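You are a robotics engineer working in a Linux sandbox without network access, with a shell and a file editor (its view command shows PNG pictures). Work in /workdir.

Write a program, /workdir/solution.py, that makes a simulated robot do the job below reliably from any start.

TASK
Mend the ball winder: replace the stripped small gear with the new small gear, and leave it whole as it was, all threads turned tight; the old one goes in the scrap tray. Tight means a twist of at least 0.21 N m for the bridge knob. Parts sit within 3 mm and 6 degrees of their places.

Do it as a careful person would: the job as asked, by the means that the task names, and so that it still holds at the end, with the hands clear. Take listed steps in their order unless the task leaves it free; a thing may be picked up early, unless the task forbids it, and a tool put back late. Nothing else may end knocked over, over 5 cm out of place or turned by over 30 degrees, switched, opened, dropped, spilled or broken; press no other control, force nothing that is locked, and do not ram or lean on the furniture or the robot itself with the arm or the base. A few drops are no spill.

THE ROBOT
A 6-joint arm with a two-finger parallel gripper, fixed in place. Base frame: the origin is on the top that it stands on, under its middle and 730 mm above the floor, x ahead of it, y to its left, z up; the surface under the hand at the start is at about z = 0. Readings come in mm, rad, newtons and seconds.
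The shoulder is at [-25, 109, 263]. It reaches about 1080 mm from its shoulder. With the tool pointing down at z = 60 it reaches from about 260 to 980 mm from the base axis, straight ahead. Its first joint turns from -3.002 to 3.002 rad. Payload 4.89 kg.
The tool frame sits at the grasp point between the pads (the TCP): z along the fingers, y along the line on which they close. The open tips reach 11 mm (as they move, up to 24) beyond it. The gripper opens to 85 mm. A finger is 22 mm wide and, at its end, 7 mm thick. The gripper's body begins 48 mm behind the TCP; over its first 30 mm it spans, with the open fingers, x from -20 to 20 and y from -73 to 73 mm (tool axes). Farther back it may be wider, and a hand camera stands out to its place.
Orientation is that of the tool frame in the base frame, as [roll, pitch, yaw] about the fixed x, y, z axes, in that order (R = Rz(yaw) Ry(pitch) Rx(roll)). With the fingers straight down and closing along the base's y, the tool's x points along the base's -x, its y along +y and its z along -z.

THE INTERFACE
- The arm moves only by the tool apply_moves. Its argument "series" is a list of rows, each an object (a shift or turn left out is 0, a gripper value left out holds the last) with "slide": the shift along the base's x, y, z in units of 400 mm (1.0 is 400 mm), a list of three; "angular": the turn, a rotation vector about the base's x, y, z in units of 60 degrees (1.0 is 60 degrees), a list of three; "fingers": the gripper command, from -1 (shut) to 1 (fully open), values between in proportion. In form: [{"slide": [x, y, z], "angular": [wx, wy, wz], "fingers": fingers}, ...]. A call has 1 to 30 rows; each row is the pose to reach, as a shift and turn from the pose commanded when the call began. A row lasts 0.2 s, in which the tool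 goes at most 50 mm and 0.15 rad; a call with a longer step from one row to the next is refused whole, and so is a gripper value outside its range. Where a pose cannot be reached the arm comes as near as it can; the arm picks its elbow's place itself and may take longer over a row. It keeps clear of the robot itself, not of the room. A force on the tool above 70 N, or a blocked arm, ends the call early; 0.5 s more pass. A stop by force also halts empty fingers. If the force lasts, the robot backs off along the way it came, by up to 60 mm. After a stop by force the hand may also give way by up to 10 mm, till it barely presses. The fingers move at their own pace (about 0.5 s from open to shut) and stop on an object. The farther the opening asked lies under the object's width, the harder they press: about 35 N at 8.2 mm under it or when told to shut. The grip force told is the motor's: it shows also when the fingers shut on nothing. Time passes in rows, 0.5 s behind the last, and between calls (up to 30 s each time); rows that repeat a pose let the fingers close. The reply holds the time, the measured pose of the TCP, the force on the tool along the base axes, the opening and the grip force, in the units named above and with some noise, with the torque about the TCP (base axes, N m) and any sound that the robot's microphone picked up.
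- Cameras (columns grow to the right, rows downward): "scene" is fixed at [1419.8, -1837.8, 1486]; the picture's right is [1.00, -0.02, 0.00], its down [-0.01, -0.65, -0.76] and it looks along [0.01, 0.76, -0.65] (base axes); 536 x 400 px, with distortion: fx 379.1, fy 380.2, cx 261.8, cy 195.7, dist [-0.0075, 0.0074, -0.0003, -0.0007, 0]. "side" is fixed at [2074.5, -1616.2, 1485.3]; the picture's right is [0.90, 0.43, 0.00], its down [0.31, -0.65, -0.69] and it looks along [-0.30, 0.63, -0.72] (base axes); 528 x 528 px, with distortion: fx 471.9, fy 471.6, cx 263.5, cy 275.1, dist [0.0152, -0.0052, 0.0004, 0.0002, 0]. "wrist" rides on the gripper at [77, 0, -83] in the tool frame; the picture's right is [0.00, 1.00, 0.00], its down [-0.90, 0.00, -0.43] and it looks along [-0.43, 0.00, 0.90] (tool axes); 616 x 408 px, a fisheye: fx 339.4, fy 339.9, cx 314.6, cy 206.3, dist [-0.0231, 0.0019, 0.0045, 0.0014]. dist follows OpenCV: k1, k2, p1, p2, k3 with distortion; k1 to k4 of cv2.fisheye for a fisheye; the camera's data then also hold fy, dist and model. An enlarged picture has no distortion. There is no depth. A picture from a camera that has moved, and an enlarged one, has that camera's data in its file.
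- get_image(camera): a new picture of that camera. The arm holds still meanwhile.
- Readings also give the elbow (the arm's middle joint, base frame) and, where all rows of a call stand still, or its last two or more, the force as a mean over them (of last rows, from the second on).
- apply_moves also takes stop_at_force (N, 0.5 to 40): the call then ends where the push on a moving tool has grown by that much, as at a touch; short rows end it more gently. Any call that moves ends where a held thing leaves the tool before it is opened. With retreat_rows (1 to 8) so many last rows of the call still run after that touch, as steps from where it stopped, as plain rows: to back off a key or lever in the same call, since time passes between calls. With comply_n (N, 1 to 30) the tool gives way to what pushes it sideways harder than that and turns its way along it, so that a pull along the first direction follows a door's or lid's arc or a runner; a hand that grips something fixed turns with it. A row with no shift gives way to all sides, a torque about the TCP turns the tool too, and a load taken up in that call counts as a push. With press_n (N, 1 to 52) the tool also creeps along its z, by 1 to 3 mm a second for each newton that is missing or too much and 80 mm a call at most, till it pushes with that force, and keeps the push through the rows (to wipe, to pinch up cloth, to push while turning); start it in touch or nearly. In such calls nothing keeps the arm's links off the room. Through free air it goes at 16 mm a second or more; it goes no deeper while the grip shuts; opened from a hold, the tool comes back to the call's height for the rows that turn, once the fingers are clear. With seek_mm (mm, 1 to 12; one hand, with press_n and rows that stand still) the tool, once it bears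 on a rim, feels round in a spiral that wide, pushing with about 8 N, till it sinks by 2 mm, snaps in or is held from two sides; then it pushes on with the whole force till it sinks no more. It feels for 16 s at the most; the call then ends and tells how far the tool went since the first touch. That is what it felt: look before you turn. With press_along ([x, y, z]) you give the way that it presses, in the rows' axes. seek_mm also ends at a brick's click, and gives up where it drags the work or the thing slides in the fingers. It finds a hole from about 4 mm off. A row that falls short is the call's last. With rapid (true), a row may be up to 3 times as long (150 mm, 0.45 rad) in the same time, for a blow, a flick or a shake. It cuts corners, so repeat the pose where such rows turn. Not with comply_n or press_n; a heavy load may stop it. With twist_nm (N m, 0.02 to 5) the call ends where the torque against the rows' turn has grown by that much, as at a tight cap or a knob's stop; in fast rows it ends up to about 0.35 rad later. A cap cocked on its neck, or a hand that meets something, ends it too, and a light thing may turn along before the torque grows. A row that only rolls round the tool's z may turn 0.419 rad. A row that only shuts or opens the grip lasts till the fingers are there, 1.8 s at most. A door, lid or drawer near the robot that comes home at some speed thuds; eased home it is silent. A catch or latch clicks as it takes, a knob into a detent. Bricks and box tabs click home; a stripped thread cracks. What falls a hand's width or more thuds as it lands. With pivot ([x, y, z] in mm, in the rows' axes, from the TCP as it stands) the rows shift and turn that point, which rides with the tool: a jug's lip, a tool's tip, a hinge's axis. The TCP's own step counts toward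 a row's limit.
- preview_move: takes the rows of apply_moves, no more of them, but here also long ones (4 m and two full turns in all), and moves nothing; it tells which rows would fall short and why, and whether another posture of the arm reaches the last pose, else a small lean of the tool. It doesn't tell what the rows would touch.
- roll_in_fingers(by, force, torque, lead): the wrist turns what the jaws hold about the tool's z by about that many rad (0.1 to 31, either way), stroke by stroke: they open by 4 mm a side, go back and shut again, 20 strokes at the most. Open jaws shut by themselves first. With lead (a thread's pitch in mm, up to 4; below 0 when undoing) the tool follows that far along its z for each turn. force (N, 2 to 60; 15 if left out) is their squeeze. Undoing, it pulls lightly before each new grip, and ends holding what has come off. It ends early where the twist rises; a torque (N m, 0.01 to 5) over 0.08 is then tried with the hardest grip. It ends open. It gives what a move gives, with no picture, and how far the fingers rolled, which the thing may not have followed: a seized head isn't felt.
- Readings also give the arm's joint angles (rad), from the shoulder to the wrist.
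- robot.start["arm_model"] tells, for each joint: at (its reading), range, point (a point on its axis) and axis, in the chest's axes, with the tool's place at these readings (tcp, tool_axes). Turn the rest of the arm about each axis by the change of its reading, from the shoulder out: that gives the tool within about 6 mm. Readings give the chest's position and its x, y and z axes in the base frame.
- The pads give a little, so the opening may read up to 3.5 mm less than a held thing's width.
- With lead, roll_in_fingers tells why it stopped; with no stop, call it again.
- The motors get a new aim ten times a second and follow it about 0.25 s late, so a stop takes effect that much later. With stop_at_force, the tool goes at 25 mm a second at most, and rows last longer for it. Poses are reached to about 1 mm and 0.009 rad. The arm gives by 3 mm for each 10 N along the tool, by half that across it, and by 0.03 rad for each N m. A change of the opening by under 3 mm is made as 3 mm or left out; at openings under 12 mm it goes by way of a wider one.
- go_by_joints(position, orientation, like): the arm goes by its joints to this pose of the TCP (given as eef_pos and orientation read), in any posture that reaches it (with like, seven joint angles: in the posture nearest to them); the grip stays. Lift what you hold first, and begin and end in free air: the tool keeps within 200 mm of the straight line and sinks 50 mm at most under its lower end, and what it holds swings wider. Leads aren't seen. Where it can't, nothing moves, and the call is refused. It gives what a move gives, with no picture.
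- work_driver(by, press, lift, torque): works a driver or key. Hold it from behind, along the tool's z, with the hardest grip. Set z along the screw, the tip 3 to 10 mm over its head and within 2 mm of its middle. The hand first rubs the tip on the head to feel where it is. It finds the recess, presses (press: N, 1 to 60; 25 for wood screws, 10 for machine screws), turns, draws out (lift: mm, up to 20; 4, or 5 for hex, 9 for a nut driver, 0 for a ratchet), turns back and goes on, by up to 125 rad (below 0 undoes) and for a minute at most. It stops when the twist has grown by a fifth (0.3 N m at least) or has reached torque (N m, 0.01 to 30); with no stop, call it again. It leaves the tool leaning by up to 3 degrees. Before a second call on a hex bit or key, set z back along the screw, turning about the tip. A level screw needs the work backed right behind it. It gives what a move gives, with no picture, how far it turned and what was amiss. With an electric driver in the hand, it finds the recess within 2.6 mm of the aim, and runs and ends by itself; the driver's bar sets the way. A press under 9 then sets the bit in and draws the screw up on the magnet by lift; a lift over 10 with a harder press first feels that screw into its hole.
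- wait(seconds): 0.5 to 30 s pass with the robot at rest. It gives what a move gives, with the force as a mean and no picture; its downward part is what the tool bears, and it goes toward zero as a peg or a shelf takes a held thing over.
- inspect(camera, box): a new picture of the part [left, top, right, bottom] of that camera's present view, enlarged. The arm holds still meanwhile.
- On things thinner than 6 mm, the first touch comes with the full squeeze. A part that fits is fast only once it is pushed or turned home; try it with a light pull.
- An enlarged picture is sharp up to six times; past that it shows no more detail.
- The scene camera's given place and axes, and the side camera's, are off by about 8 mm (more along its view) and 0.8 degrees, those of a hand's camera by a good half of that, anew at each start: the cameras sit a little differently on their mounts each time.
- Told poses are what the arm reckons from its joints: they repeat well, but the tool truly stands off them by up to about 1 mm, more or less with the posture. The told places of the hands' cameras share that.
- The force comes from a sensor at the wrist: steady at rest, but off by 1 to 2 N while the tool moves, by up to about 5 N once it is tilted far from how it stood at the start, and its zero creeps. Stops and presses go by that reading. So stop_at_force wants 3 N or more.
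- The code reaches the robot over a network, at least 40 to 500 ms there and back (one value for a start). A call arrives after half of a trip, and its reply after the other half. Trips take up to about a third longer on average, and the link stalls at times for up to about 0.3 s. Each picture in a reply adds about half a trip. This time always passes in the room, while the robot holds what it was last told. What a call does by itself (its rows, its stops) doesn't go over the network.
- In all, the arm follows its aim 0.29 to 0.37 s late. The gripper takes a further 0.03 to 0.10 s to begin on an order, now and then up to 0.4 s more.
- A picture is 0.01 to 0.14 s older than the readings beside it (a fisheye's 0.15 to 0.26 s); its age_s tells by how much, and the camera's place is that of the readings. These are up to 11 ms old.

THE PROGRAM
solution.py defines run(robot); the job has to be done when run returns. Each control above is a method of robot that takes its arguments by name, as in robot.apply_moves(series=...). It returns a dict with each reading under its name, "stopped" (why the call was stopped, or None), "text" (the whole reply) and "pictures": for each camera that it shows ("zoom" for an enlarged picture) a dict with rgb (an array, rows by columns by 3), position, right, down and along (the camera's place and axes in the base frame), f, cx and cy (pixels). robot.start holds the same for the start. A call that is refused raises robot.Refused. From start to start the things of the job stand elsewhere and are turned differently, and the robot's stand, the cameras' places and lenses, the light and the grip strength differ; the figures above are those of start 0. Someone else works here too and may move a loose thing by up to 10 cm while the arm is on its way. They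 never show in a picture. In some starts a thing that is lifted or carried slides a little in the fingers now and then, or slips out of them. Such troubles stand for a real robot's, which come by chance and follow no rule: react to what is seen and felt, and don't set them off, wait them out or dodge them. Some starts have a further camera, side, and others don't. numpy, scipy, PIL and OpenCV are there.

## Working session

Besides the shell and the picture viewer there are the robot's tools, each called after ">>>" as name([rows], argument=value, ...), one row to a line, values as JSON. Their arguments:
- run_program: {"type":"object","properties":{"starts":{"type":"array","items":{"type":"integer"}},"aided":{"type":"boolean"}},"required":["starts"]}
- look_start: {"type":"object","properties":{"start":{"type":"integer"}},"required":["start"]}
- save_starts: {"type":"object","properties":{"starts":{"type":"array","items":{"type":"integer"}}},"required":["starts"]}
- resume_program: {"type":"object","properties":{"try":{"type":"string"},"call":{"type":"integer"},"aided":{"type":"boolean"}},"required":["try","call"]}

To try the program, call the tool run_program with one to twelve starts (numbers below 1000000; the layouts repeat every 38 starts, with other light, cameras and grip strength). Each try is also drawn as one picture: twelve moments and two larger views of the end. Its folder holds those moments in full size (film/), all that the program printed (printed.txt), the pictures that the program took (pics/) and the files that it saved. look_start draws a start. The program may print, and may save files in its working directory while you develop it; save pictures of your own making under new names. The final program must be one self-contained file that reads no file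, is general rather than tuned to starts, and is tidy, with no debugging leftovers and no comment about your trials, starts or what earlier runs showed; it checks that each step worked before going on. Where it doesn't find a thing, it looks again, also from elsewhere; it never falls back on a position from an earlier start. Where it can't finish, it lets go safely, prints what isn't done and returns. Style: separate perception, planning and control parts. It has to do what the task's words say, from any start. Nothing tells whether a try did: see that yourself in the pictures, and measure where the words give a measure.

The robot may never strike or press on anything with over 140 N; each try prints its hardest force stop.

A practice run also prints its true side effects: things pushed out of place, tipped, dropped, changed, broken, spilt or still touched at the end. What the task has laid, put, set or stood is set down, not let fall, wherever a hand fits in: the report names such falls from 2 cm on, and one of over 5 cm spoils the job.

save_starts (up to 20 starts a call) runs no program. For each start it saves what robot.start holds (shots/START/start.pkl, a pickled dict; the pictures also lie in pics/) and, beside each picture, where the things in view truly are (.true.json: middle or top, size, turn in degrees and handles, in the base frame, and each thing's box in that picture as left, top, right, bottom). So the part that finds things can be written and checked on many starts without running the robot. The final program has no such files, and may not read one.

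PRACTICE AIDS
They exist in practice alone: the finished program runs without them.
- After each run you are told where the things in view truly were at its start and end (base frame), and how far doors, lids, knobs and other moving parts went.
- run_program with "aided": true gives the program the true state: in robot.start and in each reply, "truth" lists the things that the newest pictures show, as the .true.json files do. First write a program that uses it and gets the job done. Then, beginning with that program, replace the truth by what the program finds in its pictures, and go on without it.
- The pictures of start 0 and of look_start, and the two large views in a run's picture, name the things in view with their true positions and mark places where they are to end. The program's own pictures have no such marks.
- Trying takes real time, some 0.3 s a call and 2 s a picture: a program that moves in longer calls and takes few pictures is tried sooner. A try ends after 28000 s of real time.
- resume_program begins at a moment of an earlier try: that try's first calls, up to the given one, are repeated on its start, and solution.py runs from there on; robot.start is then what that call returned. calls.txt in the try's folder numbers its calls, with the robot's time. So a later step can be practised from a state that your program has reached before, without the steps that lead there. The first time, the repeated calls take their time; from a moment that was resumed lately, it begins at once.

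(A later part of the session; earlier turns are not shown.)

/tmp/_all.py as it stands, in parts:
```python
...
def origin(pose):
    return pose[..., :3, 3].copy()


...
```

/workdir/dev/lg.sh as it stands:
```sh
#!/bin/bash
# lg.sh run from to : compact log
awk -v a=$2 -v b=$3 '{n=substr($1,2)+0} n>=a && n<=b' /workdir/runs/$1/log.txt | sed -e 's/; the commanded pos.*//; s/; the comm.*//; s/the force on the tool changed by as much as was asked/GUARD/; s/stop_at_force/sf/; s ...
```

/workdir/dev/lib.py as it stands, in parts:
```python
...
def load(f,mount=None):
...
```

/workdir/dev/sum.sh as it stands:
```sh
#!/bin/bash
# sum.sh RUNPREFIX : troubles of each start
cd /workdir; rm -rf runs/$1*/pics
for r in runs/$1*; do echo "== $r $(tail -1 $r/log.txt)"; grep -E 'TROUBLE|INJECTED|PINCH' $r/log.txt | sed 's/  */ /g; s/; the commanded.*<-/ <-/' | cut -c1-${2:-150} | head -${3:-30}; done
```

```bash
cd /workdir; dev/sum.sh 032 130 8; cat > dev/moves.py <<'E'
# moves.py RUNGLOB : when things jumped while not held
exec(open('/workdir/dev/lib.py').read())
for run in sorted(sum((glob.glob('/workdir/runs/'+a) for a in sys.argv[1:]),[])):
    last={}; held=set(); prev=None
    for f in sorted(glob.glob(run+'/v_*.pk')):
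        d=pickle.load(open(f,'rb'))
        if 'part' not in d: break
        n=int(f[-7:-3])
        if d['part']: last.pop({'new gear':'new small gear','stripped gear':'stripped small gear','crank':'winder crank'}.get(d['part'],d['part']),None)
        for t in d['truth'] or []:
            if t['name'] in ('bridge knob','winder scrap') or (d['part'] and d['part'].split()[-1] in t['name'].split()[-1] and d['part'][:3] in t['name']+'cra'): continue
            c=np.array(t.get('centre') or t['top'])
            if t['name'] in last and np.linalg.norm(c-last[t['name']][0])>25 and abs(c[2]-last[t['name']][0][2])<3:
                print(run[14:],t['name'],last[t['name']][0],'->',c,'calls',last[t['name']][1],n,'hand',last[t['name']][2],origin(d['tool']).round(),'holding',d['part'])
            last[t['name']]=(c,n,origin(d['tool']).round())
E
OMP_NUM_THREADS=1 python3 dev/moves.py '02*' '03*'; grep -E 'spot|TAKE|TROUBLE|PARK' runs/032_start141/log.txt | cut -c1-120 | head -32
```

```text
== runs/032_start101 [591 1276s] cpu 103.48540728399999
== runs/032_start125 [592 1235s] cpu 98.361144475
== runs/032_start129 [674 1380s] cpu 132.041309256
[181 366s] TROUBLE it slipped from the fingers <- move/park/travel/fly/follow/run/call
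[197 391s] grasp right bridge knob [427.7 377. 30.9] [40.6 60. ] w 28.06189333283571 rest lean 1 PINCH
[407 804s] grasp left bridge knob [277.7 137.2 34.5] [ 0. 20.] w 28.037556117458102 rest lean 0 PINCH
[418 825s] TROUBLE it has to be set down and taken anew <- <module>/run/run/move/put_on/line_up/aim
== runs/032_start137 [594 1316s] cpu 96.832464456
== runs/032_start141 [276 671s] cpu 113.592797165
[268 615s] TROUBLE the hand met something on its way <- _run_code/<module>/run/run/move/park/travel
[271 629s] TROUBLE the hand met something on its way <- run/run/move/recover/park/travel
[271 629s] TROUBLE the gear bridge could not be moved <- _run_module_as_main/_run_code/<module>/run/run/move
== runs/032_start146 [694 1515s] cpu 138.184133164
[86 190s] TROUBLE it slipped from the fingers <- run/move/take/lift/creep/run/call
[104 219s] TROUBLE the arm finds no way there <- run/move/take/reach_for/travel/fly/route
[603 1343s] TROUBLE it slipped from the fingers <- put_on/line_up/travel/fly/follow/run/call
[631 1394s] TROUBLE it slipped from the fingers <- put_on/line_up/travel/fly/follow/run/call
022_start21 bearing knob [ 188.  450. -214.] -> [ 188.  390. -214.] calls 44 44 hand [265. 430. 156.] [265. 430. 156.] holding None
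022_start21 bearing knob [ 188.  390. -214.] -> [ 188.  450. -214.] calls 44 45 hand [265. 430. 156.] [265. 430. 156.] holding None
022_start21 bearing knob [ 188.  450. -214.] -> [ 188.  390. -214.] calls 45 45 hand [265. 430. 156.] [265. 430. 156.] holding None
022_start21 bearing knob [ 188.  390. -214.] -> [ 188.  450. -214.] calls 45 60 hand [265. 430. 156.] [323. 430. 126.] holding None
022_start21 bearing knob [ 188.  450. -214.] -> [ 188.  390. -214.] calls 63 63 hand [274. 431.  91.] [274. 431.  91.] holding None
022_start21 bearing knob [ 188.  390. -214.] -> [ 188.  450. -214.] calls 63 64 hand [274. 431.  91.] [274. 431.  91.] holding None
022_start21 bearing knob [ 188.  450. -214.] -> [ 188.  390. -214.] calls 64 64 hand [274. 431.  91.] [274. 431.  91.] holding None
022_start21 bearing knob [ 188.  390. -214.] -> [ 188.  330. -214.] calls 64 70 hand [274. 431.  91.] [328. 248.  46.] holding platter
022_start21 bearing knob [ 188.  330. -214.] -> [ 188.  390. -214.] calls 70 70 hand [328. 248.  46.] [328. 248.  46.] holding platter
022_start21 bearing knob [ 188.  390. -214.] -> [ 188.  450. -214.] calls 70 70 hand [328. 248.  46.] [328. 248.  46.] holding platter
022_start21 bearing knob [ 188.  450. -214.] -> [ 188.  330. -214.] calls 70 71 hand [328. 248.  46.] [328. 248.  46.] holding platter
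022_start21 bearing knob [ 188.  330. -214.] -> [ 188.  390. -214.] calls 71 71 hand [328. 248.  46.] [328. 248.  46.] holding platter
022_start21 bearing knob [ 188.  390. -214.] -> [ 188.  450. -214.] calls 71 71 hand [328. 248.  46.] [328. 248.  46.] holding platter
022_start21 bearing knob [ 188.  450. -214.] -> [ 188.  330. -214.] calls 71 77 hand [328. 248.  46.] [377. 247.  66.] holding None
022_start21 bearing knob [ 188.  330. -214.] -> [ 188.  390. -214.] calls 77 77 hand [377. 247.  66.] [377. 247.  66.] holding None
022_start21 bearing knob [ 188.  390. -214.] -> [ 188.  450. -214.] calls 77 77 hand [377. 247.  66.] [377. 247.  66.] holding None
022_start21 bearing cap [  55.  838. -224.] -> [  55.  886. -224.] calls 90 90 hand [214. 800.  50.] [214. 800.  50.] holding crank
022_start21 bearing cap [  55.  886. -224.] -> [  55.  838. -224.] calls 90 91 hand [214. 800.  50.] [214. 800.  50.] holding crank
022_start21 bearing cap [  55.  838. -224.] -> [  55.  886. -224.] calls 91 91 hand [214. 800.  50.] [214. 800.  50.] holding crank
022_start21 bearing cap [  55.  886. -224.] -> [  55.  838. -224.] calls 91 97 hand [214. 800.  50.] [213. 799.  95.] holding None
022_start21 bearing cap [  55.  838. -224.] -> [  55.  886. -224.] calls 102 102 hand [213. 800.  35.] [213. 800.  35.] holding None
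022_start21 bearing cap [  55.  886. -224.] -> [  55.  838. -224.] calls 102 103 hand [213. 800.  35.] [213. 800.  35.] holding None
022_start21 bearing cap [  55.  838. -224.] -> [  55.  886. -224.] calls 103 103 hand [213. 800.  35.] [213. 800.  35.] holding None
022_start21 bearing cap [  55.  886. -224.] -> [  55.  838. -224.] calls 103 108 hand [213. 800.  35.] [214. 799.  50.] holding crank
022_start21 bearing cap [  55.  838. -224.] -> [  55.  886. -224.] calls 108 108 hand [214. 799.  50.] [214. 799.  50.] holding crank
022_start21 bearing cap [  55.  886. -224.] -> [  55.  838. -224.] calls 108 109 hand [214. 799.  50.] [214. 799.  50.] holding crank
022_start21 bearing cap [  55.  838. -224.] -> [  55.  886. -224.] calls 109 109 hand [214. 799.  50.] [214. 799.  50.] holding crank
022_start21 bearing cap [  55.  886. -224.] -> [  55.  838. -224.] calls 109 115 hand [214. 799.  50.] [213. 799.  95.] holding None
022_start21 bearing knob [ 188.  450. -214.] -> [ 188.  330. -214.] calls 83 177 hand [266. 525.  96.] [404. 248.  55.] holding right bridge knob
022_start21 bearing knob [ 188.  330. -214.] -> [ 188.  390. -214.] calls 177 177 hand [404. 248.  55.] [404. 248.  55.] holding right bridge knob
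022_start21 bearing knob [ 188.  390. -214.] -> [ 188.  450. -214.] calls 177 177 hand [404. 248.  55.] [404. 248.  55.] holding right bridge knob
022_start21 bearing knob [ 188.  450. -214.] -> [ 188.  330. -214.] calls 177 178 hand [404. 248.  55.] [404. 248.  55.] holding right bridge knob
022_start21 bearing knob [ 188.  330. -214.] -> [ 188.  390. -214.] calls 178 178 hand [404. 248.  55.] [404. 248.  55.] holding right bridge knob
022_start21 bearing knob [ 188.  390. -214.] -> [ 188.  450. -214.] calls 178 178 hand [404. 248.  55.] [404. 248.  55.] holding right bridge knob
022_start21 bearing knob [ 188.  450. -214.] -> [ 188.  330. -214.] calls 178 184 hand [404. 248.  55.] [405. 248. 100.] holding None
022_start21 bearing knob [ 188.  330. -214.] -> [ 188.  390. -214.] calls 184 184 hand [405. 248. 100.] [405. 248. 100.] holding None
022_start21 bearing knob [ 188.  390. -214.] -> [ 188.  330. -214.] calls 186 186 hand [265. 362. 156.] [265. 362. 156.] holding None
022_start21 bearing knob [ 188.  330. -214.] -> [ 188.  390. -214.] calls 186 189 hand [265. 362. 156.] [264. 362.  97.] holding None
022_start21 bearing knob [ 188.  390. -214.] -> [ 188.  330. -214.] calls 189 189 hand [264. 362.  97.] [264. 362.  97.] holding None
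022_start21 bearing knob [ 188.  330. -214.] -> [ 188.  450. -214.] calls 189 189 hand [264. 362.  97.] [264. 362.  97.] holding None
022_start21 bearing knob [ 188.  450. -214.] -> [ 188.  390. -214.] calls 189 190 hand [264. 362.  97.] [264. 362.  97.] holding None
022_start21 bearing knob [ 188.  390. -214.] -> [ 188.  330. -214.] calls 190 190 hand [264. 362.  97.] [264. 362.  97.] holding None
022_start21 bearing knob [ 188.  330. -214.] -> [ 188.  450. -214.] calls 190 190 hand [264. 362.  97.] [264. 362.  97.] holding None
022_start21 bearing knob [ 188.  450. -214.] -> [ 188.  330. -214.] calls 190 246 hand [264. 362.  97.] [380. 176.  53.] holding left bridge knob
022_start21 bearing knob [ 188.  330. -214.] -> [ 188.  390. -214.] calls 246 246 hand [380. 176.  53.] [380. 176.  53.] holding left bridge knob
022_start21 bearing knob [ 188.  390. -214.] -> [ 188.  330. -214.] calls 246 247 hand [380. 176.  53.] [380. 176.  53.] holding left bridge knob
022_start21 bearing knob [ 188.  330. -214.] -> [ 188.  390. -214.] calls 247 247 hand [380. 176.  53.] [380. 176.  53.] holding left bridge knob
022_start21 bearing knob [ 188.  390. -214.] -> [ 188.  330. -214.] calls 247 253 hand [380. 176.  53.] [381. 175. 101.] holding None
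022_start21 bearing knob [ 188.  330. -214.] -> [ 188.  390. -214.] calls 253 253 hand [381. 175. 101.] [381. 175. 101.] holding None
022_start21 bearing knob [ 188.  390. -214.] -> [ 188.  450. -214.] calls 253 255 hand [381. 175. 101.] [265. 505. 138.] holding None
022_start21 bearing knob [ 188.  450. -214.] -> [ 188.  390. -214.] calls 259 259 hand [265. 505.  79.] [265. 505.  79.] holding None
022_start21 bearing knob [ 188.  390. -214.] -> [ 188.  450. -214.] calls 259 265 hand [265. 505.  79.] [404. 471.  47.] holding gear bridge
022_start21 bearing knob [ 188.  450. -214.] -> [ 188.  390. -214.] calls 265 265 hand [404. 471.  47.] [404. 471.  47.] holding gear bridge
022_start21 bearing knob [ 188.  390. -214.] -> [ 188.  330. -214.] calls 265 265 hand [404. 471.  47.] [404. 471.  47.] holding gear bridge
022_start21 bearing knob [ 188.  330. -214.] -> [ 188.  450. -214.] calls 265 266 hand [404. 471.  47.] [404. 471.  47.] holding gear bridge
022_start21 bearing knob [ 188.  450. -214.] -> [ 188.  390. -214.] calls 266 266 hand [404. 471.  47.] [404. 471.  47.] holding gear bridge
022_start21 bearing knob [ 188.  390. -214.] -> [ 188.  330. -214.] calls 266 266 hand [404. 471.  47.] [404. 471.  47.] holding gear bridge
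022_start21 bearing knob [ 188.  330. -214.] -> [ 188.  450. -214.] calls 266 272 hand [404. 471.  47.] [403. 472.  47.] holding gear bridge
022_start21 bearing knob [ 188.  450. -214.] -> [ 188.  390. -214.] calls 272 272 hand [403. 472.  47.] [403. 472.  47.] holding gear bridge
022_start21 bearing knob [ 188.  390. -214.] -> [ 188.  330. -214.] calls 272 272 hand [403. 472.  47.] [403. 472.  47.] holding gear bridge
022_start21 bearing knob [ 188.  330. -214.] -> [ 188.  450. -214.] calls 272 273 hand [403. 472.  47.] [403. 472.  47.] holding gear bridge
022_start21 bearing knob [ 188.  450. -214.] -> [ 188.  390. -214.] calls 273 273 hand [403. 472.  47.] [403. 472.  47.] holding gear bridge
022_start21 bearing knob [ 188.  390. -214.] -> [ 188.  330. -214.] calls 273 273 hand [403. 472.  47.] [403. 472.  47.] holding gear bridge
022_start21 bearing knob [ 188.  330. -214.] -> [ 188.  450. -214.] calls 273 279 hand [403. 472.  47.] [403. 471.  47.] holding gear bridge
022_start21 bearing knob [ 188.  450. -214.] -> [ 188.  390. -214.] calls 279 279 hand [403. 471.  47.] [403. 471.  47.] holding gear bridge
022_start21 bearing knob [ 188.  390. -214.] -> [ 188.  330. -214.] calls 279 279 hand [403. 471.  47.] [403. 471.  47.] holding gear bridge
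022_start21 bearing knob [ 188.  330. -214.] -> [ 188.  450. -214.] calls 279 280 hand [403. 471.  47.] [403. 471.  47.] holding gear bridge
022_start21 bearing knob [ 188.  450. -214.] -> [ 188.  390. -214.] calls 280 280 hand [403. 471.  47.] [403. 471.  47.] holding gear bridge
022_start21 bearing knob [ 188.  390. -214.] -> [ 188.  330. -214.] calls 280 280 hand [403. 471.  47.] [403. 471.  47.] holding gear bridge
022_start21 bearing knob [ 188.  330. -214.] -> [ 188.  450. -214.] calls 280 286 hand [403. 471.  47.] [404. 464.  98.] holding None
022_start21 bearing knob [ 188.  450. -214.] -> [ 188.  390. -214.] calls 286 286 hand [404. 464.  98.] [404. 464.  98.] holding None
022_start21 bearing knob [ 188.  390. -214.] -> [ 188.  330. -214.] calls 286 286 hand [404. 464.  98.] [404. 464.  98.] holding None
022_start21 bearing knob [ 188.  330. -214.] -> [ 188.  390. -214.] calls 286 288 hand [404. 464.  98.] [393. 414.  92.] holding None
022_start21 bearing knob [ 188.  390. -214.] -> [ 188.  450. -214.] calls 288 288 hand [393. 414.  92.] [393. 414.  92.] holding None
022_start21 bearing knob [ 188.  450. -214.] -> [ 188.  330. -214.] calls 288 288 hand [393. 414.  92.] [393. 414.  92.] holding None
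022_start21 bearing knob [ 188.  330. -214.] -> [ 188.  390. -214.] calls 288 291 hand [393. 414.  92.] [394. 417.  33.] holding None
022_start21 bearing knob [ 188.  390. -214.] -> [ 188.  450. -214.] calls 291 291 hand [394. 417.  33.] [394. 417.  33.] holding None
022_start21 bearing knob [ 188.  450. -214.] -> [ 188.  330. -214.] calls 291 291 hand [394. 417.  33.] [394. 417.  33.] holding None
022_start21 bearing knob [ 188.  330. -214.] -> [ 188.  390. -214.] calls 291 292 hand [394. 417.  33.] [394. 417.  33.] holding None
022_start21 bearing knob [ 188.  390. -214.] -> [ 188.  450. -214.] calls 292 292 hand [394. 417.  33.] [394. 417.  33.] holding None
022_start21 bearing knob [ 188.  450. -214.] -> [ 188.  330. -214.] calls 292 292 hand [394. 417.  33.] [394. 417.  33.] holding None
022_start21 bearing knob [ 188.  330. -214.] -> [ 188.  450. -214.] calls 292 297 hand [394. 417.  33.] [403. 471.  48.] holding gear bridge
022_start21 bearing knob [ 188.  450. -214.] -> [ 188.  390. -214.] calls 297 297 hand [403. 471.  48.] [403. 471.  48.] holding gear bridge
022_start21 bearing knob [ 188.  390. -214.] -> [ 188.  330. -214.] calls 297 297 hand [403. 471.  48.] [403. 471.  48.] holding gear bridge
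022_start21 bearing knob [ 188.  330. -214.] -> [ 188.  450. -214.] calls 297 298 hand [403. 471.  48.] [403. 471.  48.] holding gear bridge
022_start21 bearing knob [ 188.  450. -214.] -> [ 188.  390. -214.] calls 298 298 hand [403. 471.  48.] [403. 471.  48.] holding gear bridge
022_start21 bearing knob [ 188.  390. -214.] -> [ 188.  330. -214.] calls 298 298 hand [403. 471.  48.] [403. 471.  48.] holding gear bridge
022_start21 bearing knob [ 188.  330. -214.] -> [ 188.  450. -214.] calls 298 304 hand [403. 471.  48.] [404. 467.  45.] holding gear bridge
022_start21 bearing knob [ 188.  450. -214.] -> [ 188.  390. -214.] calls 304 304 hand [404. 467.  45.] [404. 467.  45.] holding gear bridge
022_start21 bearing knob [ 188.  390. -214.] -> [ 188.  330. -214.] calls 304 304 hand [404. 467.  45.] [404. 467.  45.] holding gear bridge
022_start21 bearing knob [ 188.  330. -214.] -> [ 188.  450. -214.] calls 304 305 hand [404. 467.  45.] [404. 467.  45.] holding gear bridge
022_start21 bearing knob [ 188.  450. -214.] -> [ 188.  390. -214.] calls 305 305 hand [404. 467.  45.] [404. 467.  45.] holding gear bridge
022_start21 bearing knob [ 188.  390. -214.] -> [ 188.  330. -214.] calls 305 305 hand [404. 467.  45.] [404. 467.  45.] holding gear bridge
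022_start21 bearing knob [ 188.  330. -214.] -> [ 188.  450. -214.] calls 305 311 hand [404. 467.  45.] [405. 467.  45.] holding gear bridge
022_start21 bearing knob [ 188.  450. -214.] -> [ 188.  390. -214.] calls 311 311 hand [405. 467.  45.] [405. 467.  45.] holding gear bridge
022_start21 bearing knob [ 188.  390. -214.] -> [ 188.  330. -214.] calls 311 311 hand [405. 467.  45.] [405. 467.  45.] holding gear bridge
022_start21 bearing knob [ 188.  330. -214.] -> [ 188.  450. -214.] calls 311 312 hand [405. 467.  45.] [405. 467.  45.] holding gear bridge
022_start21 bearing knob [ 188.  450. -214.] -> [ 188.  390. -214.] calls 312 312 hand [405. 467.  45.] [405. 467.  45.] holding gear bridge
022_start21 bearing knob [ 188.  390. -214.] -> [ 188.  330. -214.] calls 312 312 hand [405. 467.  45.] [405. 467.  45.] holding gear bridge
022_start21 bearing knob [ 188.  330. -214.] -> [ 188.  450. -214.] calls 312 318 hand [405. 467.  45.] [403. 467.  46.] holding gear bridge
< truncated lines 118-3986 >
...7.] [357. 203.  47.] holding gear bridge
032_start137 bearing block [  55.  122. -223.] -> [  55.   74. -223.] calls 331 331 hand [357. 203.  47.] [357. 203.  47.] holding gear bridge
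032_start137 bearing block [  55.   74. -223.] -> [  55.  122. -223.] calls 331 526 hand [357. 203.  47.] [318. 235.  65.] holding None
032_start137 bearing block [  55.  122. -223.] -> [  55.   74. -223.] calls 526 526 hand [318. 235.  65.] [318. 235.  65.] holding None
032_start137 bearing block [  55.   74. -223.] -> [  55.  122. -223.] calls 526 529 hand [318. 235.  65.] [269. 236.  31.] holding None
032_start137 bearing block [  55.  122. -223.] -> [  55.   74. -223.] calls 529 529 hand [269. 236.  31.] [269. 236.  31.] holding None
032_start137 bearing block [  55.   74. -223.] -> [  55.  122. -223.] calls 529 530 hand [269. 236.  31.] [269. 236.  31.] holding None
032_start137 bearing block [  55.  122. -223.] -> [  55.   74. -223.] calls 530 530 hand [269. 236.  31.] [269. 236.  31.] holding None
032_start137 bearing block [  55.   74. -223.] -> [  55.  122. -223.] calls 530 534 hand [269. 236.  31.] [270. 237.  46.] holding platter
032_start137 bearing block [  55.  122. -223.] -> [  55.   74. -223.] calls 534 534 hand [270. 237.  46.] [270. 237.  46.] holding platter
032_start137 bearing block [  55.   74. -223.] -> [  55.  122. -223.] calls 534 535 hand [270. 237.  46.] [270. 237.  46.] holding platter
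032_start137 bearing block [  55.  122. -223.] -> [  55.   74. -223.] calls 535 535 hand [270. 237.  46.] [270. 237.  46.] holding platter
032_start141 bearing knob [ 188.  450. -214.] -> [ 188.  510. -214.] calls 52 52 hand [392. 476.  52.] [392. 476.  52.] holding end cap
032_start141 bearing knob [ 188.  510. -214.] -> [ 188.  390. -214.] calls 52 52 hand [392. 476.  52.] [392. 476.  52.] holding end cap
032_start141 bearing knob [ 188.  390. -214.] -> [ 188.  330. -214.] calls 52 52 hand [392. 476.  52.] [392. 476.  52.] holding end cap
032_start141 bearing knob [ 188.  330. -214.] -> [ 188.  450. -214.] calls 52 53 hand [392. 476.  52.] [392. 476.  52.] holding end cap
032_start141 bearing knob [ 188.  450. -214.] -> [ 188.  510. -214.] calls 53 53 hand [392. 476.  52.] [392. 476.  52.] holding end cap
032_start141 bearing knob [ 188.  510. -214.] -> [ 188.  390. -214.] calls 53 53 hand [392. 476.  52.] [392. 476.  52.] holding end cap
032_start141 bearing knob [ 188.  390. -214.] -> [ 188.  330. -214.] calls 53 53 hand [392. 476.  52.] [392. 476.  52.] holding end cap
032_start141 bearing knob [ 188.  330. -214.] -> [ 188.  450. -214.] calls 53 58 hand [392. 476.  52.] [392. 475.  95.] holding None
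032_start141 bearing knob [ 188.  450. -214.] -> [ 188.  510. -214.] calls 58 58 hand [392. 475.  95.] [392. 475.  95.] holding None
032_start141 bearing knob [ 188.  510. -214.] -> [ 188.  450. -214.] calls 58 60 hand [392. 475.  95.] [265. 430. 216.] holding None
032_start141 bearing knob [ 188.  450. -214.] -> [ 188.  390. -214.] calls 63 63 hand [264. 430. 157.] [264. 430. 157.] holding None
032_start141 bearing knob [ 188.  390. -214.] -> [ 188.  450. -214.] calls 63 64 hand [264. 430. 157.] [264. 430. 157.] holding None
032_start141 bearing knob [ 188.  450. -214.] -> [ 188.  390. -214.] calls 64 64 hand [264. 430. 157.] [264. 430. 157.] holding None
032_start141 bearing knob [ 188.  390. -214.] -> [ 188.  510. -214.] calls 64 71 hand [264. 430. 157.] [403. 560. 102.] holding winding cone
032_start141 bearing knob [ 188.  510. -214.] -> [ 188.  450. -214.] calls 71 71 hand [403. 560. 102.] [403. 560. 102.] holding winding cone
032_start141 bearing knob [ 188.  450. -214.] -> [ 188.  510. -214.] calls 71 72 hand [403. 560. 102.] [403. 560. 102.] holding winding cone
032_start141 bearing knob [ 188.  510. -214.] -> [ 188.  450. -214.] calls 72 72 hand [403. 560. 102.] [403. 560. 102.] holding winding cone
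032_start141 bearing knob [ 188.  450. -214.] -> [ 188.  510. -214.] calls 72 77 hand [403. 560. 102.] [404. 559. 145.] holding None
032_start141 bearing knob [ 188.  510. -214.] -> [ 188.  450. -214.] calls 77 79 hand [404. 559. 145.] [323. 430. 127.] holding None
032_start141 bearing knob [ 188.  450. -214.] -> [ 188.  390. -214.] calls 82 82 hand [274. 430.  93.] [274. 430.  93.] holding None
032_start141 bearing knob [ 188.  390. -214.] -> [ 188.  510. -214.] calls 82 82 hand [274. 430.  93.] [274. 430.  93.] holding None
032_start141 bearing knob [ 188.  510. -214.] -> [ 188.  330. -214.] calls 82 82 hand [274. 430.  93.] [274. 430.  93.] holding None
032_start141 bearing knob [ 188.  330. -214.] -> [ 188.  450. -214.] calls 82 83 hand [274. 430.  93.] [274. 430.  93.] holding None
032_start141 bearing knob [ 188.  450. -214.] -> [ 188.  390. -214.] calls 83 83 hand [274. 430.  93.] [274. 430.  93.] holding None
032_start141 bearing knob [ 188.  390. -214.] -> [ 188.  510. -214.] calls 83 83 hand [274. 430.  93.] [274. 430.  93.] holding None
032_start141 bearing knob [ 188.  510. -214.] -> [ 188.  330. -214.] calls 83 83 hand [274. 430.  93.] [274. 430.  93.] holding None
032_start141 bearing knob [ 188.  330. -214.] -> [ 188.  450. -214.] calls 83 87 hand [274. 430.  93.] [274. 431. 212.] holding platter
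032_start141 bearing knob [ 188.  450. -214.] -> [ 188.  390. -214.] calls 87 87 hand [274. 431. 212.] [274. 431. 212.] holding platter
032_start141 bearing knob [ 188.  390. -214.] -> [ 188.  450. -214.] calls 87 88 hand [274. 431. 212.] [274. 431. 212.] holding platter
032_start141 bearing knob [ 188.  450. -214.] -> [ 188.  390. -214.] calls 88 88 hand [274. 431. 212.] [274. 431. 212.] holding platter
032_start141 bearing knob [ 188.  390. -214.] -> [ 188.  330. -214.] calls 88 90 hand [274. 431. 212.] [413. 139.  48.] holding platter
032_start141 bearing knob [ 188.  330. -214.] -> [ 188.  390. -214.] calls 90 90 hand [413. 139.  48.] [413. 139.  48.] holding platter
032_start141 bearing knob [ 188.  390. -214.] -> [ 188.  330. -214.] calls 90 91 hand [413. 139.  48.] [413. 139.  48.] holding platter
032_start141 bearing knob [ 188.  330. -214.] -> [ 188.  390. -214.] calls 91 91 hand [413. 139.  48.] [413. 139.  48.] holding platter
032_start141 bearing knob [ 188.  390. -214.] -> [ 188.  330. -214.] calls 91 96 hand [413. 139.  48.] [462. 140.  65.] holding None
032_start141 new small gear [425. 350.  27.] -> [416. 262.  27.] calls 96 98 hand [462. 140.  65.] [266. 525. 156.] holding None
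032_start141 bearing knob [ 188.  330. -214.] -> [ 188.  510. -214.] calls 96 98 hand [462. 140.  65.] [266. 525. 156.] holding None
032_start141 bearing knob [ 188.  510. -214.] -> [ 188.  450. -214.] calls 98 98 hand [266. 525. 156.] [266. 525. 156.] holding None
032_start141 bearing knob [ 188.  450. -214.] -> [ 188.  510. -214.] calls 98 101 hand [266. 525. 156.] [265. 526.  96.] holding None
032_start141 bearing knob [ 188.  510. -214.] -> [ 188.  450. -214.] calls 101 101 hand [265. 526.  96.] [265. 526.  96.] holding None
032_start141 bearing knob [ 188.  450. -214.] -> [ 188.  510. -214.] calls 101 102 hand [265. 526.  96.] [265. 526.  96.] holding None
032_start141 bearing knob [ 188.  510. -214.] -> [ 188.  450. -214.] calls 108 108 hand [265. 525. 121.] [265. 525. 121.] holding crank
032_start141 bearing knob [ 188.  450. -214.] -> [ 188.  510. -214.] calls 108 110 hand [265. 525. 121.] [214. 692.  52.] holding crank
032_start141 bearing knob [ 188.  510. -214.] -> [ 188.  450. -214.] calls 110 110 hand [214. 692.  52.] [214. 692.  52.] holding crank
032_start141 bearing knob [ 188.  450. -214.] -> [ 188.  510. -214.] calls 110 111 hand [214. 692.  52.] [214. 692.  52.] holding crank
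032_start141 bearing knob [ 188.  510. -214.] -> [ 188.  450. -214.] calls 111 111 hand [214. 692.  52.] [214. 692.  52.] holding crank
032_start141 bearing knob [ 188.  450. -214.] -> [ 188.  510. -214.] calls 111 116 hand [214. 692.  52.] [216. 692.  96.] holding None
032_start141 bearing knob [ 188.  510. -214.] -> [ 188.  450. -214.] calls 118 118 hand [265. 610. 155.] [265. 610. 155.] holding None
032_start141 bearing knob [ 188.  450. -214.] -> [ 188.  510. -214.] calls 118 121 hand [265. 610. 155.] [266. 610.  96.] holding None
032_start141 bearing knob [ 188.  510. -214.] -> [ 188.  450. -214.] calls 121 121 hand [266. 610.  96.] [266. 610.  96.] holding None
032_start141 bearing knob [ 188.  450. -214.] -> [ 188.  510. -214.] calls 121 122 hand [266. 610.  96.] [266. 610.  96.] holding None
032_start141 bearing knob [ 188.  510. -214.] -> [ 188.  450. -214.] calls 122 122 hand [266. 610.  96.] [266. 610.  96.] holding None
032_start141 bearing knob [ 188.  450. -214.] -> [ 188.  510. -214.] calls 122 176 hand [266. 610.  96.] [265. 610. 122.] holding right bridge knob
032_start141 bearing knob [ 188.  510. -214.] -> [ 188.  450. -214.] calls 179 179 hand [404. 655.  57.] [404. 655.  57.] holding right bridge knob
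032_start141 bearing knob [ 188.  450. -214.] -> [ 188.  510. -214.] calls 179 180 hand [404. 655.  57.] [404. 655.  57.] holding right bridge knob
032_start141 bearing knob [ 188.  510. -214.] -> [ 188.  450. -214.] calls 180 180 hand [404. 655.  57.] [404. 655.  57.] holding right bridge knob
032_start141 bearing knob [ 188.  450. -214.] -> [ 188.  510. -214.] calls 180 185 hand [404. 655.  57.] [404. 656.  99.] holding None
032_start141 bearing knob [ 188.  510. -214.] -> [ 188.  390. -214.] calls 185 188 hand [404. 656.  99.] [265. 364. 156.] holding None
032_start141 bearing knob [ 188.  390. -214.] -> [ 188.  330. -214.] calls 188 188 hand [265. 364. 156.] [265. 364. 156.] holding None
032_start141 bearing knob [ 188.  330. -214.] -> [ 188.  390. -214.] calls 188 191 hand [265. 364. 156.] [264. 362.  97.] holding None
032_start141 bearing knob [ 188.  390. -214.] -> [ 188.  330. -214.] calls 191 191 hand [264. 362.  97.] [264. 362.  97.] holding None
032_start141 bearing knob [ 188.  330. -214.] -> [ 188.  450. -214.] calls 191 191 hand [264. 362.  97.] [264. 362.  97.] holding None
032_start141 bearing knob [ 188.  450. -214.] -> [ 188.  390. -214.] calls 191 192 hand [264. 362.  97.] [264. 362.  97.] holding None
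032_start141 bearing knob [ 188.  390. -214.] -> [ 188.  330. -214.] calls 192 192 hand [264. 362.  97.] [264. 362.  97.] holding None
032_start141 bearing knob [ 188.  330. -214.] -> [ 188.  450. -214.] calls 192 192 hand [264. 362.  97.] [264. 362.  97.] holding None
032_start141 bearing knob [ 188.  450. -214.] -> [ 188.  510. -214.] calls 192 192 hand [264. 362.  97.] [264. 362.  97.] holding None
032_start141 bearing knob [ 188.  510. -214.] -> [ 188.  390. -214.] calls 192 246 hand [264. 362.  97.] [264. 363. 123.] holding left bridge knob
032_start141 bearing knob [ 188.  390. -214.] -> [ 188.  330. -214.] calls 246 246 hand [264. 363. 123.] [264. 363. 123.] holding left bridge knob
032_start141 bearing knob [ 188.  330. -214.] -> [ 188.  390. -214.] calls 246 247 hand [264. 363. 123.] [264. 363. 123.] holding left bridge knob
032_start141 bearing knob [ 188.  390. -214.] -> [ 188.  330. -214.] calls 247 247 hand [264. 363. 123.] [264. 363. 123.] holding left bridge knob
032_start141 bearing knob [ 188.  330. -214.] -> [ 188.  390. -214.] calls 247 249 hand [264. 363. 123.] [381. 416.  57.] holding left bridge knob
032_start141 bearing knob [ 188.  390. -214.] -> [ 188.  450. -214.] calls 249 249 hand [381. 416.  57.] [381. 416.  57.] holding left bridge knob
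032_start141 bearing knob [ 188.  450. -214.] -> [ 188.  330. -214.] calls 249 249 hand [381. 416.  57.] [381. 416.  57.] holding left bridge knob
032_start141 bearing knob [ 188.  330. -214.] -> [ 188.  390. -214.] calls 249 250 hand [381. 416.  57.] [381. 416.  57.] holding left bridge knob
032_start141 bearing knob [ 188.  390. -214.] -> [ 188.  450. -214.] calls 250 250 hand [381. 416.  57.] [381. 416.  57.] holding left bridge knob
032_start141 bearing knob [ 188.  450. -214.] -> [ 188.  330. -214.] calls 250 250 hand [381. 416.  57.] [381. 416.  57.] holding left bridge knob
032_start141 bearing knob [ 188.  330. -214.] -> [ 188.  390. -214.] calls 250 255 hand [381. 416.  57.] [380. 416.  99.] holding None
032_start141 bearing knob [ 188.  390. -214.] -> [ 188.  450. -214.] calls 255 255 hand [380. 416.  99.] [380. 416.  99.] holding None
032_start141 bearing knob [ 188.  450. -214.] -> [ 188.  510. -214.] calls 255 257 hand [380. 416.  99.] [265. 505. 141.] holding None
032_start141 bearing knob [ 188.  510. -214.] -> [ 188.  450. -214.] calls 257 257 hand [265. 505. 141.] [265. 505. 141.] holding None
032_start141 bearing knob [ 188.  450. -214.] -> [ 188.  510. -214.] calls 257 260 hand [265. 505. 141.] [265. 505.  79.] holding None
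032_start141 bearing knob [ 188.  510. -214.] -> [ 188.  450. -214.] calls 260 260 hand [265. 505.  79.] [265. 505.  79.] holding None
032_start141 bearing knob [ 188.  450. -214.] -> [ 188.  510. -214.] calls 260 261 hand [265. 505.  79.] [265. 505.  79.] holding None
032_start141 bearing knob [ 188.  510. -214.] -> [ 188.  450. -214.] calls 261 261 hand [265. 505.  79.] [265. 505.  79.] holding None
032_start141 bearing knob [ 188.  450. -214.] -> [ 188.  510. -214.] calls 261 265 hand [265. 505.  79.] [265. 505. 215.] holding gear bridge
032_start146 medium reed section [ 155.  725. -384.] -> [ 115.  800. -384.] calls 676 676 hand [225. 692.  36.] [225. 692.  36.] holding None
032_start146 medium reed section [ 115.  800. -384.] -> [ 155.  725. -384.] calls 676 680 hand [225. 692.  36.] [225. 692.  50.] holding end cap
[38 83s] TAKE end cap 
[50 124s] PARK end cap
[50 124s]   spot end cap [392. 476.   9.] lean 0 hand [-0.1  0. ]
[58 139s] TAKE winding cone 
[69 161s] PARK winding cone
[69 161s]   spot winding cone [404.2 560.    9.1] lean 0 hand [-0.1  0. ]
[77 176s] TAKE platter 
[88 198s] PARK platter
[88 198s]   spot platter [404.  140.    9.2] lean 0 hand [-0. 55.]
[96 214s] TAKE crank 
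[108 240s] PARK crank
[108 240s]   spot crank [213.4 692.    9. ] lean 0 hand [-0.1  1. ]
[116 255s] TAKE right bridge knob 
[177 401s] PARK right bridge knob
[177 401s]   spot right bridge knob [404.  656.    9.1] lean 0 hand [39.9  0. ]
[185 418s] TAKE left bridge knob 
[247 562s] PARK left bridge knob
[247 562s]   spot left bridge knob [379.9 415.9   9.1] lean 1 hand [24.9  0. ]
[255 580s] TAKE gear bridge 
[266 608s] PARK gear bridge
[266 608s]   spot gear bridge [257.1 176.5  10.7] lean 0 hand [-155.3   -1. ]
[268 615s] TROUBLE the hand met something on its way <- _run_code/<module>/run/run/move/park/travel
[268 615s] PARK gear bridge
[268 615s]   spot gear bridge [276.  248.1  10.7] lean 0 hand [179.7  -1. ]
[271 629s] TROUBLE the hand met something on its way <- run/run/move/recover/park/travel
[271 629s] PARK gear bridge
[271 629s] PARK gear bridge
[271 629s] PARK gear bridge
[271 629s] PARK gear bridge
[271 629s] PARK gear bridge
[271 629s] PARK gear bridge
[271 629s] PARK gear bridge
```

```bash
cd /workdir; cat > dev/moves.py <<'E'
# moves.py RUNGLOB : when things jumped while not held
exec(open('/workdir/dev/lib.py').read())
N={'new small gear':'new gear','stripped small gear':'stripped gear','winder crank':'crank','end cap':'end cap','winding cone':'winding cone','platter':'platter','gear bridge':'gear bridge','scrap tray':'tray','ball winder base':'winder','ball winder leaflet':'leaflet'}
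for run in sorted(sum((glob.glob('/workdir/runs/'+a) for a in sys.argv[1:]),[])):
    last={}
    for f in sorted(glob.glob(run+'/v_*.pk')):
        d=pickle.load(open(f,'rb'))
        if 'part' not in d: break
        n=int(f[-7:-3]); last.pop(d['part'],None)
        for t in d['truth'] or []:
            k=N.get(t['name']); c=np.array(t.get('centre') or t['top'])
            if not k or k==d['part'] or c[2]<0: continue
            if k in last and np.linalg.norm(c-last[k][0])>25 and abs(c[2]-last[k][0][2])<3:
                print(run[14:],k,last[k][0],'->',c,'calls',last[k][1],n,'hand',last[k][2],origin(d['tool']).round(),d['part'])
            last[k]=(c,n,origin(d['tool']).round())
E
OMP_NUM_THREADS=1 python3 dev/moves.py '02[3-9]*' '03*' | head -30; ls -d runs/02[3-9]* runs/03* | wc -l; dev/lg.sh 032_start146 84 108 150 | grep -v '^\S* \S* *\. ' | head -20
```

```text
024_start12 gear bridge [404. 452.  14.] -> [401. 382.  14.] calls 331 334 hand [404. 470.  92.] [405. 470.  31.] None
025_start3 end cap [392. 655.  20.] -> [352. 603.  20.] calls 104 110 hand [266. 524. 123.] [266. 609. 157.] None
025_start6 stripped gear [265. 480.  52.] -> [282. 509.  52.] calls 226 234 hand [265. 412. 123.] [369. 304. 187.] None
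025_start6 winder [265. 524.  93.] -> [278. 554.  93.] calls 226 234 hand [265. 412. 123.] [369. 304. 187.] None
029_start5011 end cap [392. 572.  17.] -> [435. 571.  17.] calls 69 74 hand [264. 430. 266.] [358. 632. 206.] None
031_start5005 gear bridge [393. 547.  14.] -> [394. 469.  14.] calls 412 415 hand [393. 529.  92.] [392. 529.  32.] None
032_start141 new gear [425. 350.  27.] -> [416. 262.  27.] calls 96 98 hand [462. 140.  65.] [266. 525. 156.] None
56
[84 185s] 3 {'sf': 6.0} p [274.3 429. 91.7] o [ 0 55] f [0.6 0.9 1.2] tz 0.07 w 72.8 0.1 
[85 187s] 3 p [274.5 429.2 91.8] o [ 0 55] f [0.6 1. 1.9] tz 0.07 w 58.0 36.6 
[86 190s] 27 {'sf': 12} p [274.3 429.5 137.7] o [ 0 55] f [1.6 3.4 0.7] tz -0.02 w 10.0 37.0 stopped in row 10: the held thing left the tool
[86 190s] TROUBLE it slipped from the fingers <- run/move/take/lift/creep/run/call
[86 190s] RECOVER platter platter
[87 191s] 18 {'sf': 12} p [272.5 428.3 137.9] o [ 0 55] f [-2.3 -2.7 0.7] tz 0.17 w 10.0 36.8 stopped in row 3: GUARD
[88 193s] 3 {'sf': 6.0} p [272.6 428.3 137.8] o [ 0 55] f [-6.9 -5.4 1. ] tz 0.24 w 10.0 36.7 stopped in row 3: GUARD
[89 195s] 3 p [272.6 428.3 137.8] o [ 0 55] f [-0.1 1.3 1. ] tz 0.13 w 72.8 0.1 
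[90 197s] 8 p [321.7 428.2 172.3] o [ 0 55] f [-0.9 1.2 0.8] tz 0.15 w 72.8 0.0 
[90 197s] FIND platter 
[91 200s] 7 p [362.3 428.4 206.6] o [ 0 25] f [ 0.6 0.5 -0.1] tz 0.01 w 85.2 0.1 
[92 200s] SEARCH v_0092 1 platter 0.99 at [263.8 427.9 74. ] err [-0.2 -1.1 -1. ] yaw 82.0/88.0 lean 1.3/0
[92 200s] EXAMINE platter at [263.8 427.9 74. ] err [-0.2 -1.1 -1. ] yaw 82.0/88.0 lean 1.3/0
[93 205s] 13 p [270.8 448.9 216.1] o [70 0] f [0.4 0.4 0.3] tz 0.04 w 85.2 0.0 
[96 211s] 21 p [271.6 407.1 216.3] o [-70 0] f [0.2 0.8 0.2] tz 0.0 w 85.2 0.1 
[99 215s] 12 p [286.4 428.2 217.1] o [0 0] f [-0.4 -0.1 -0.2] tz 0.01 w 85.2 0.1 
[102 219s] 10 p [393.3 427.9 137.6] o [ 0 55] f [-0.6 0.6 1.3] tz 0.09 w 85.2 0.0 
[104 219s] SEARCH v_0104 8 platter 0.96 at [263.9 428.5 73.9] err [-0.1 -0.5 -1.1] yaw -6.4/88.0 lean 0.0/0
[104 219s] TAKE platter 
[104 219s] grasp platter [262.9 419.8 90.7] [-96.4 55. ] w 58 rest lean 0 usual
```

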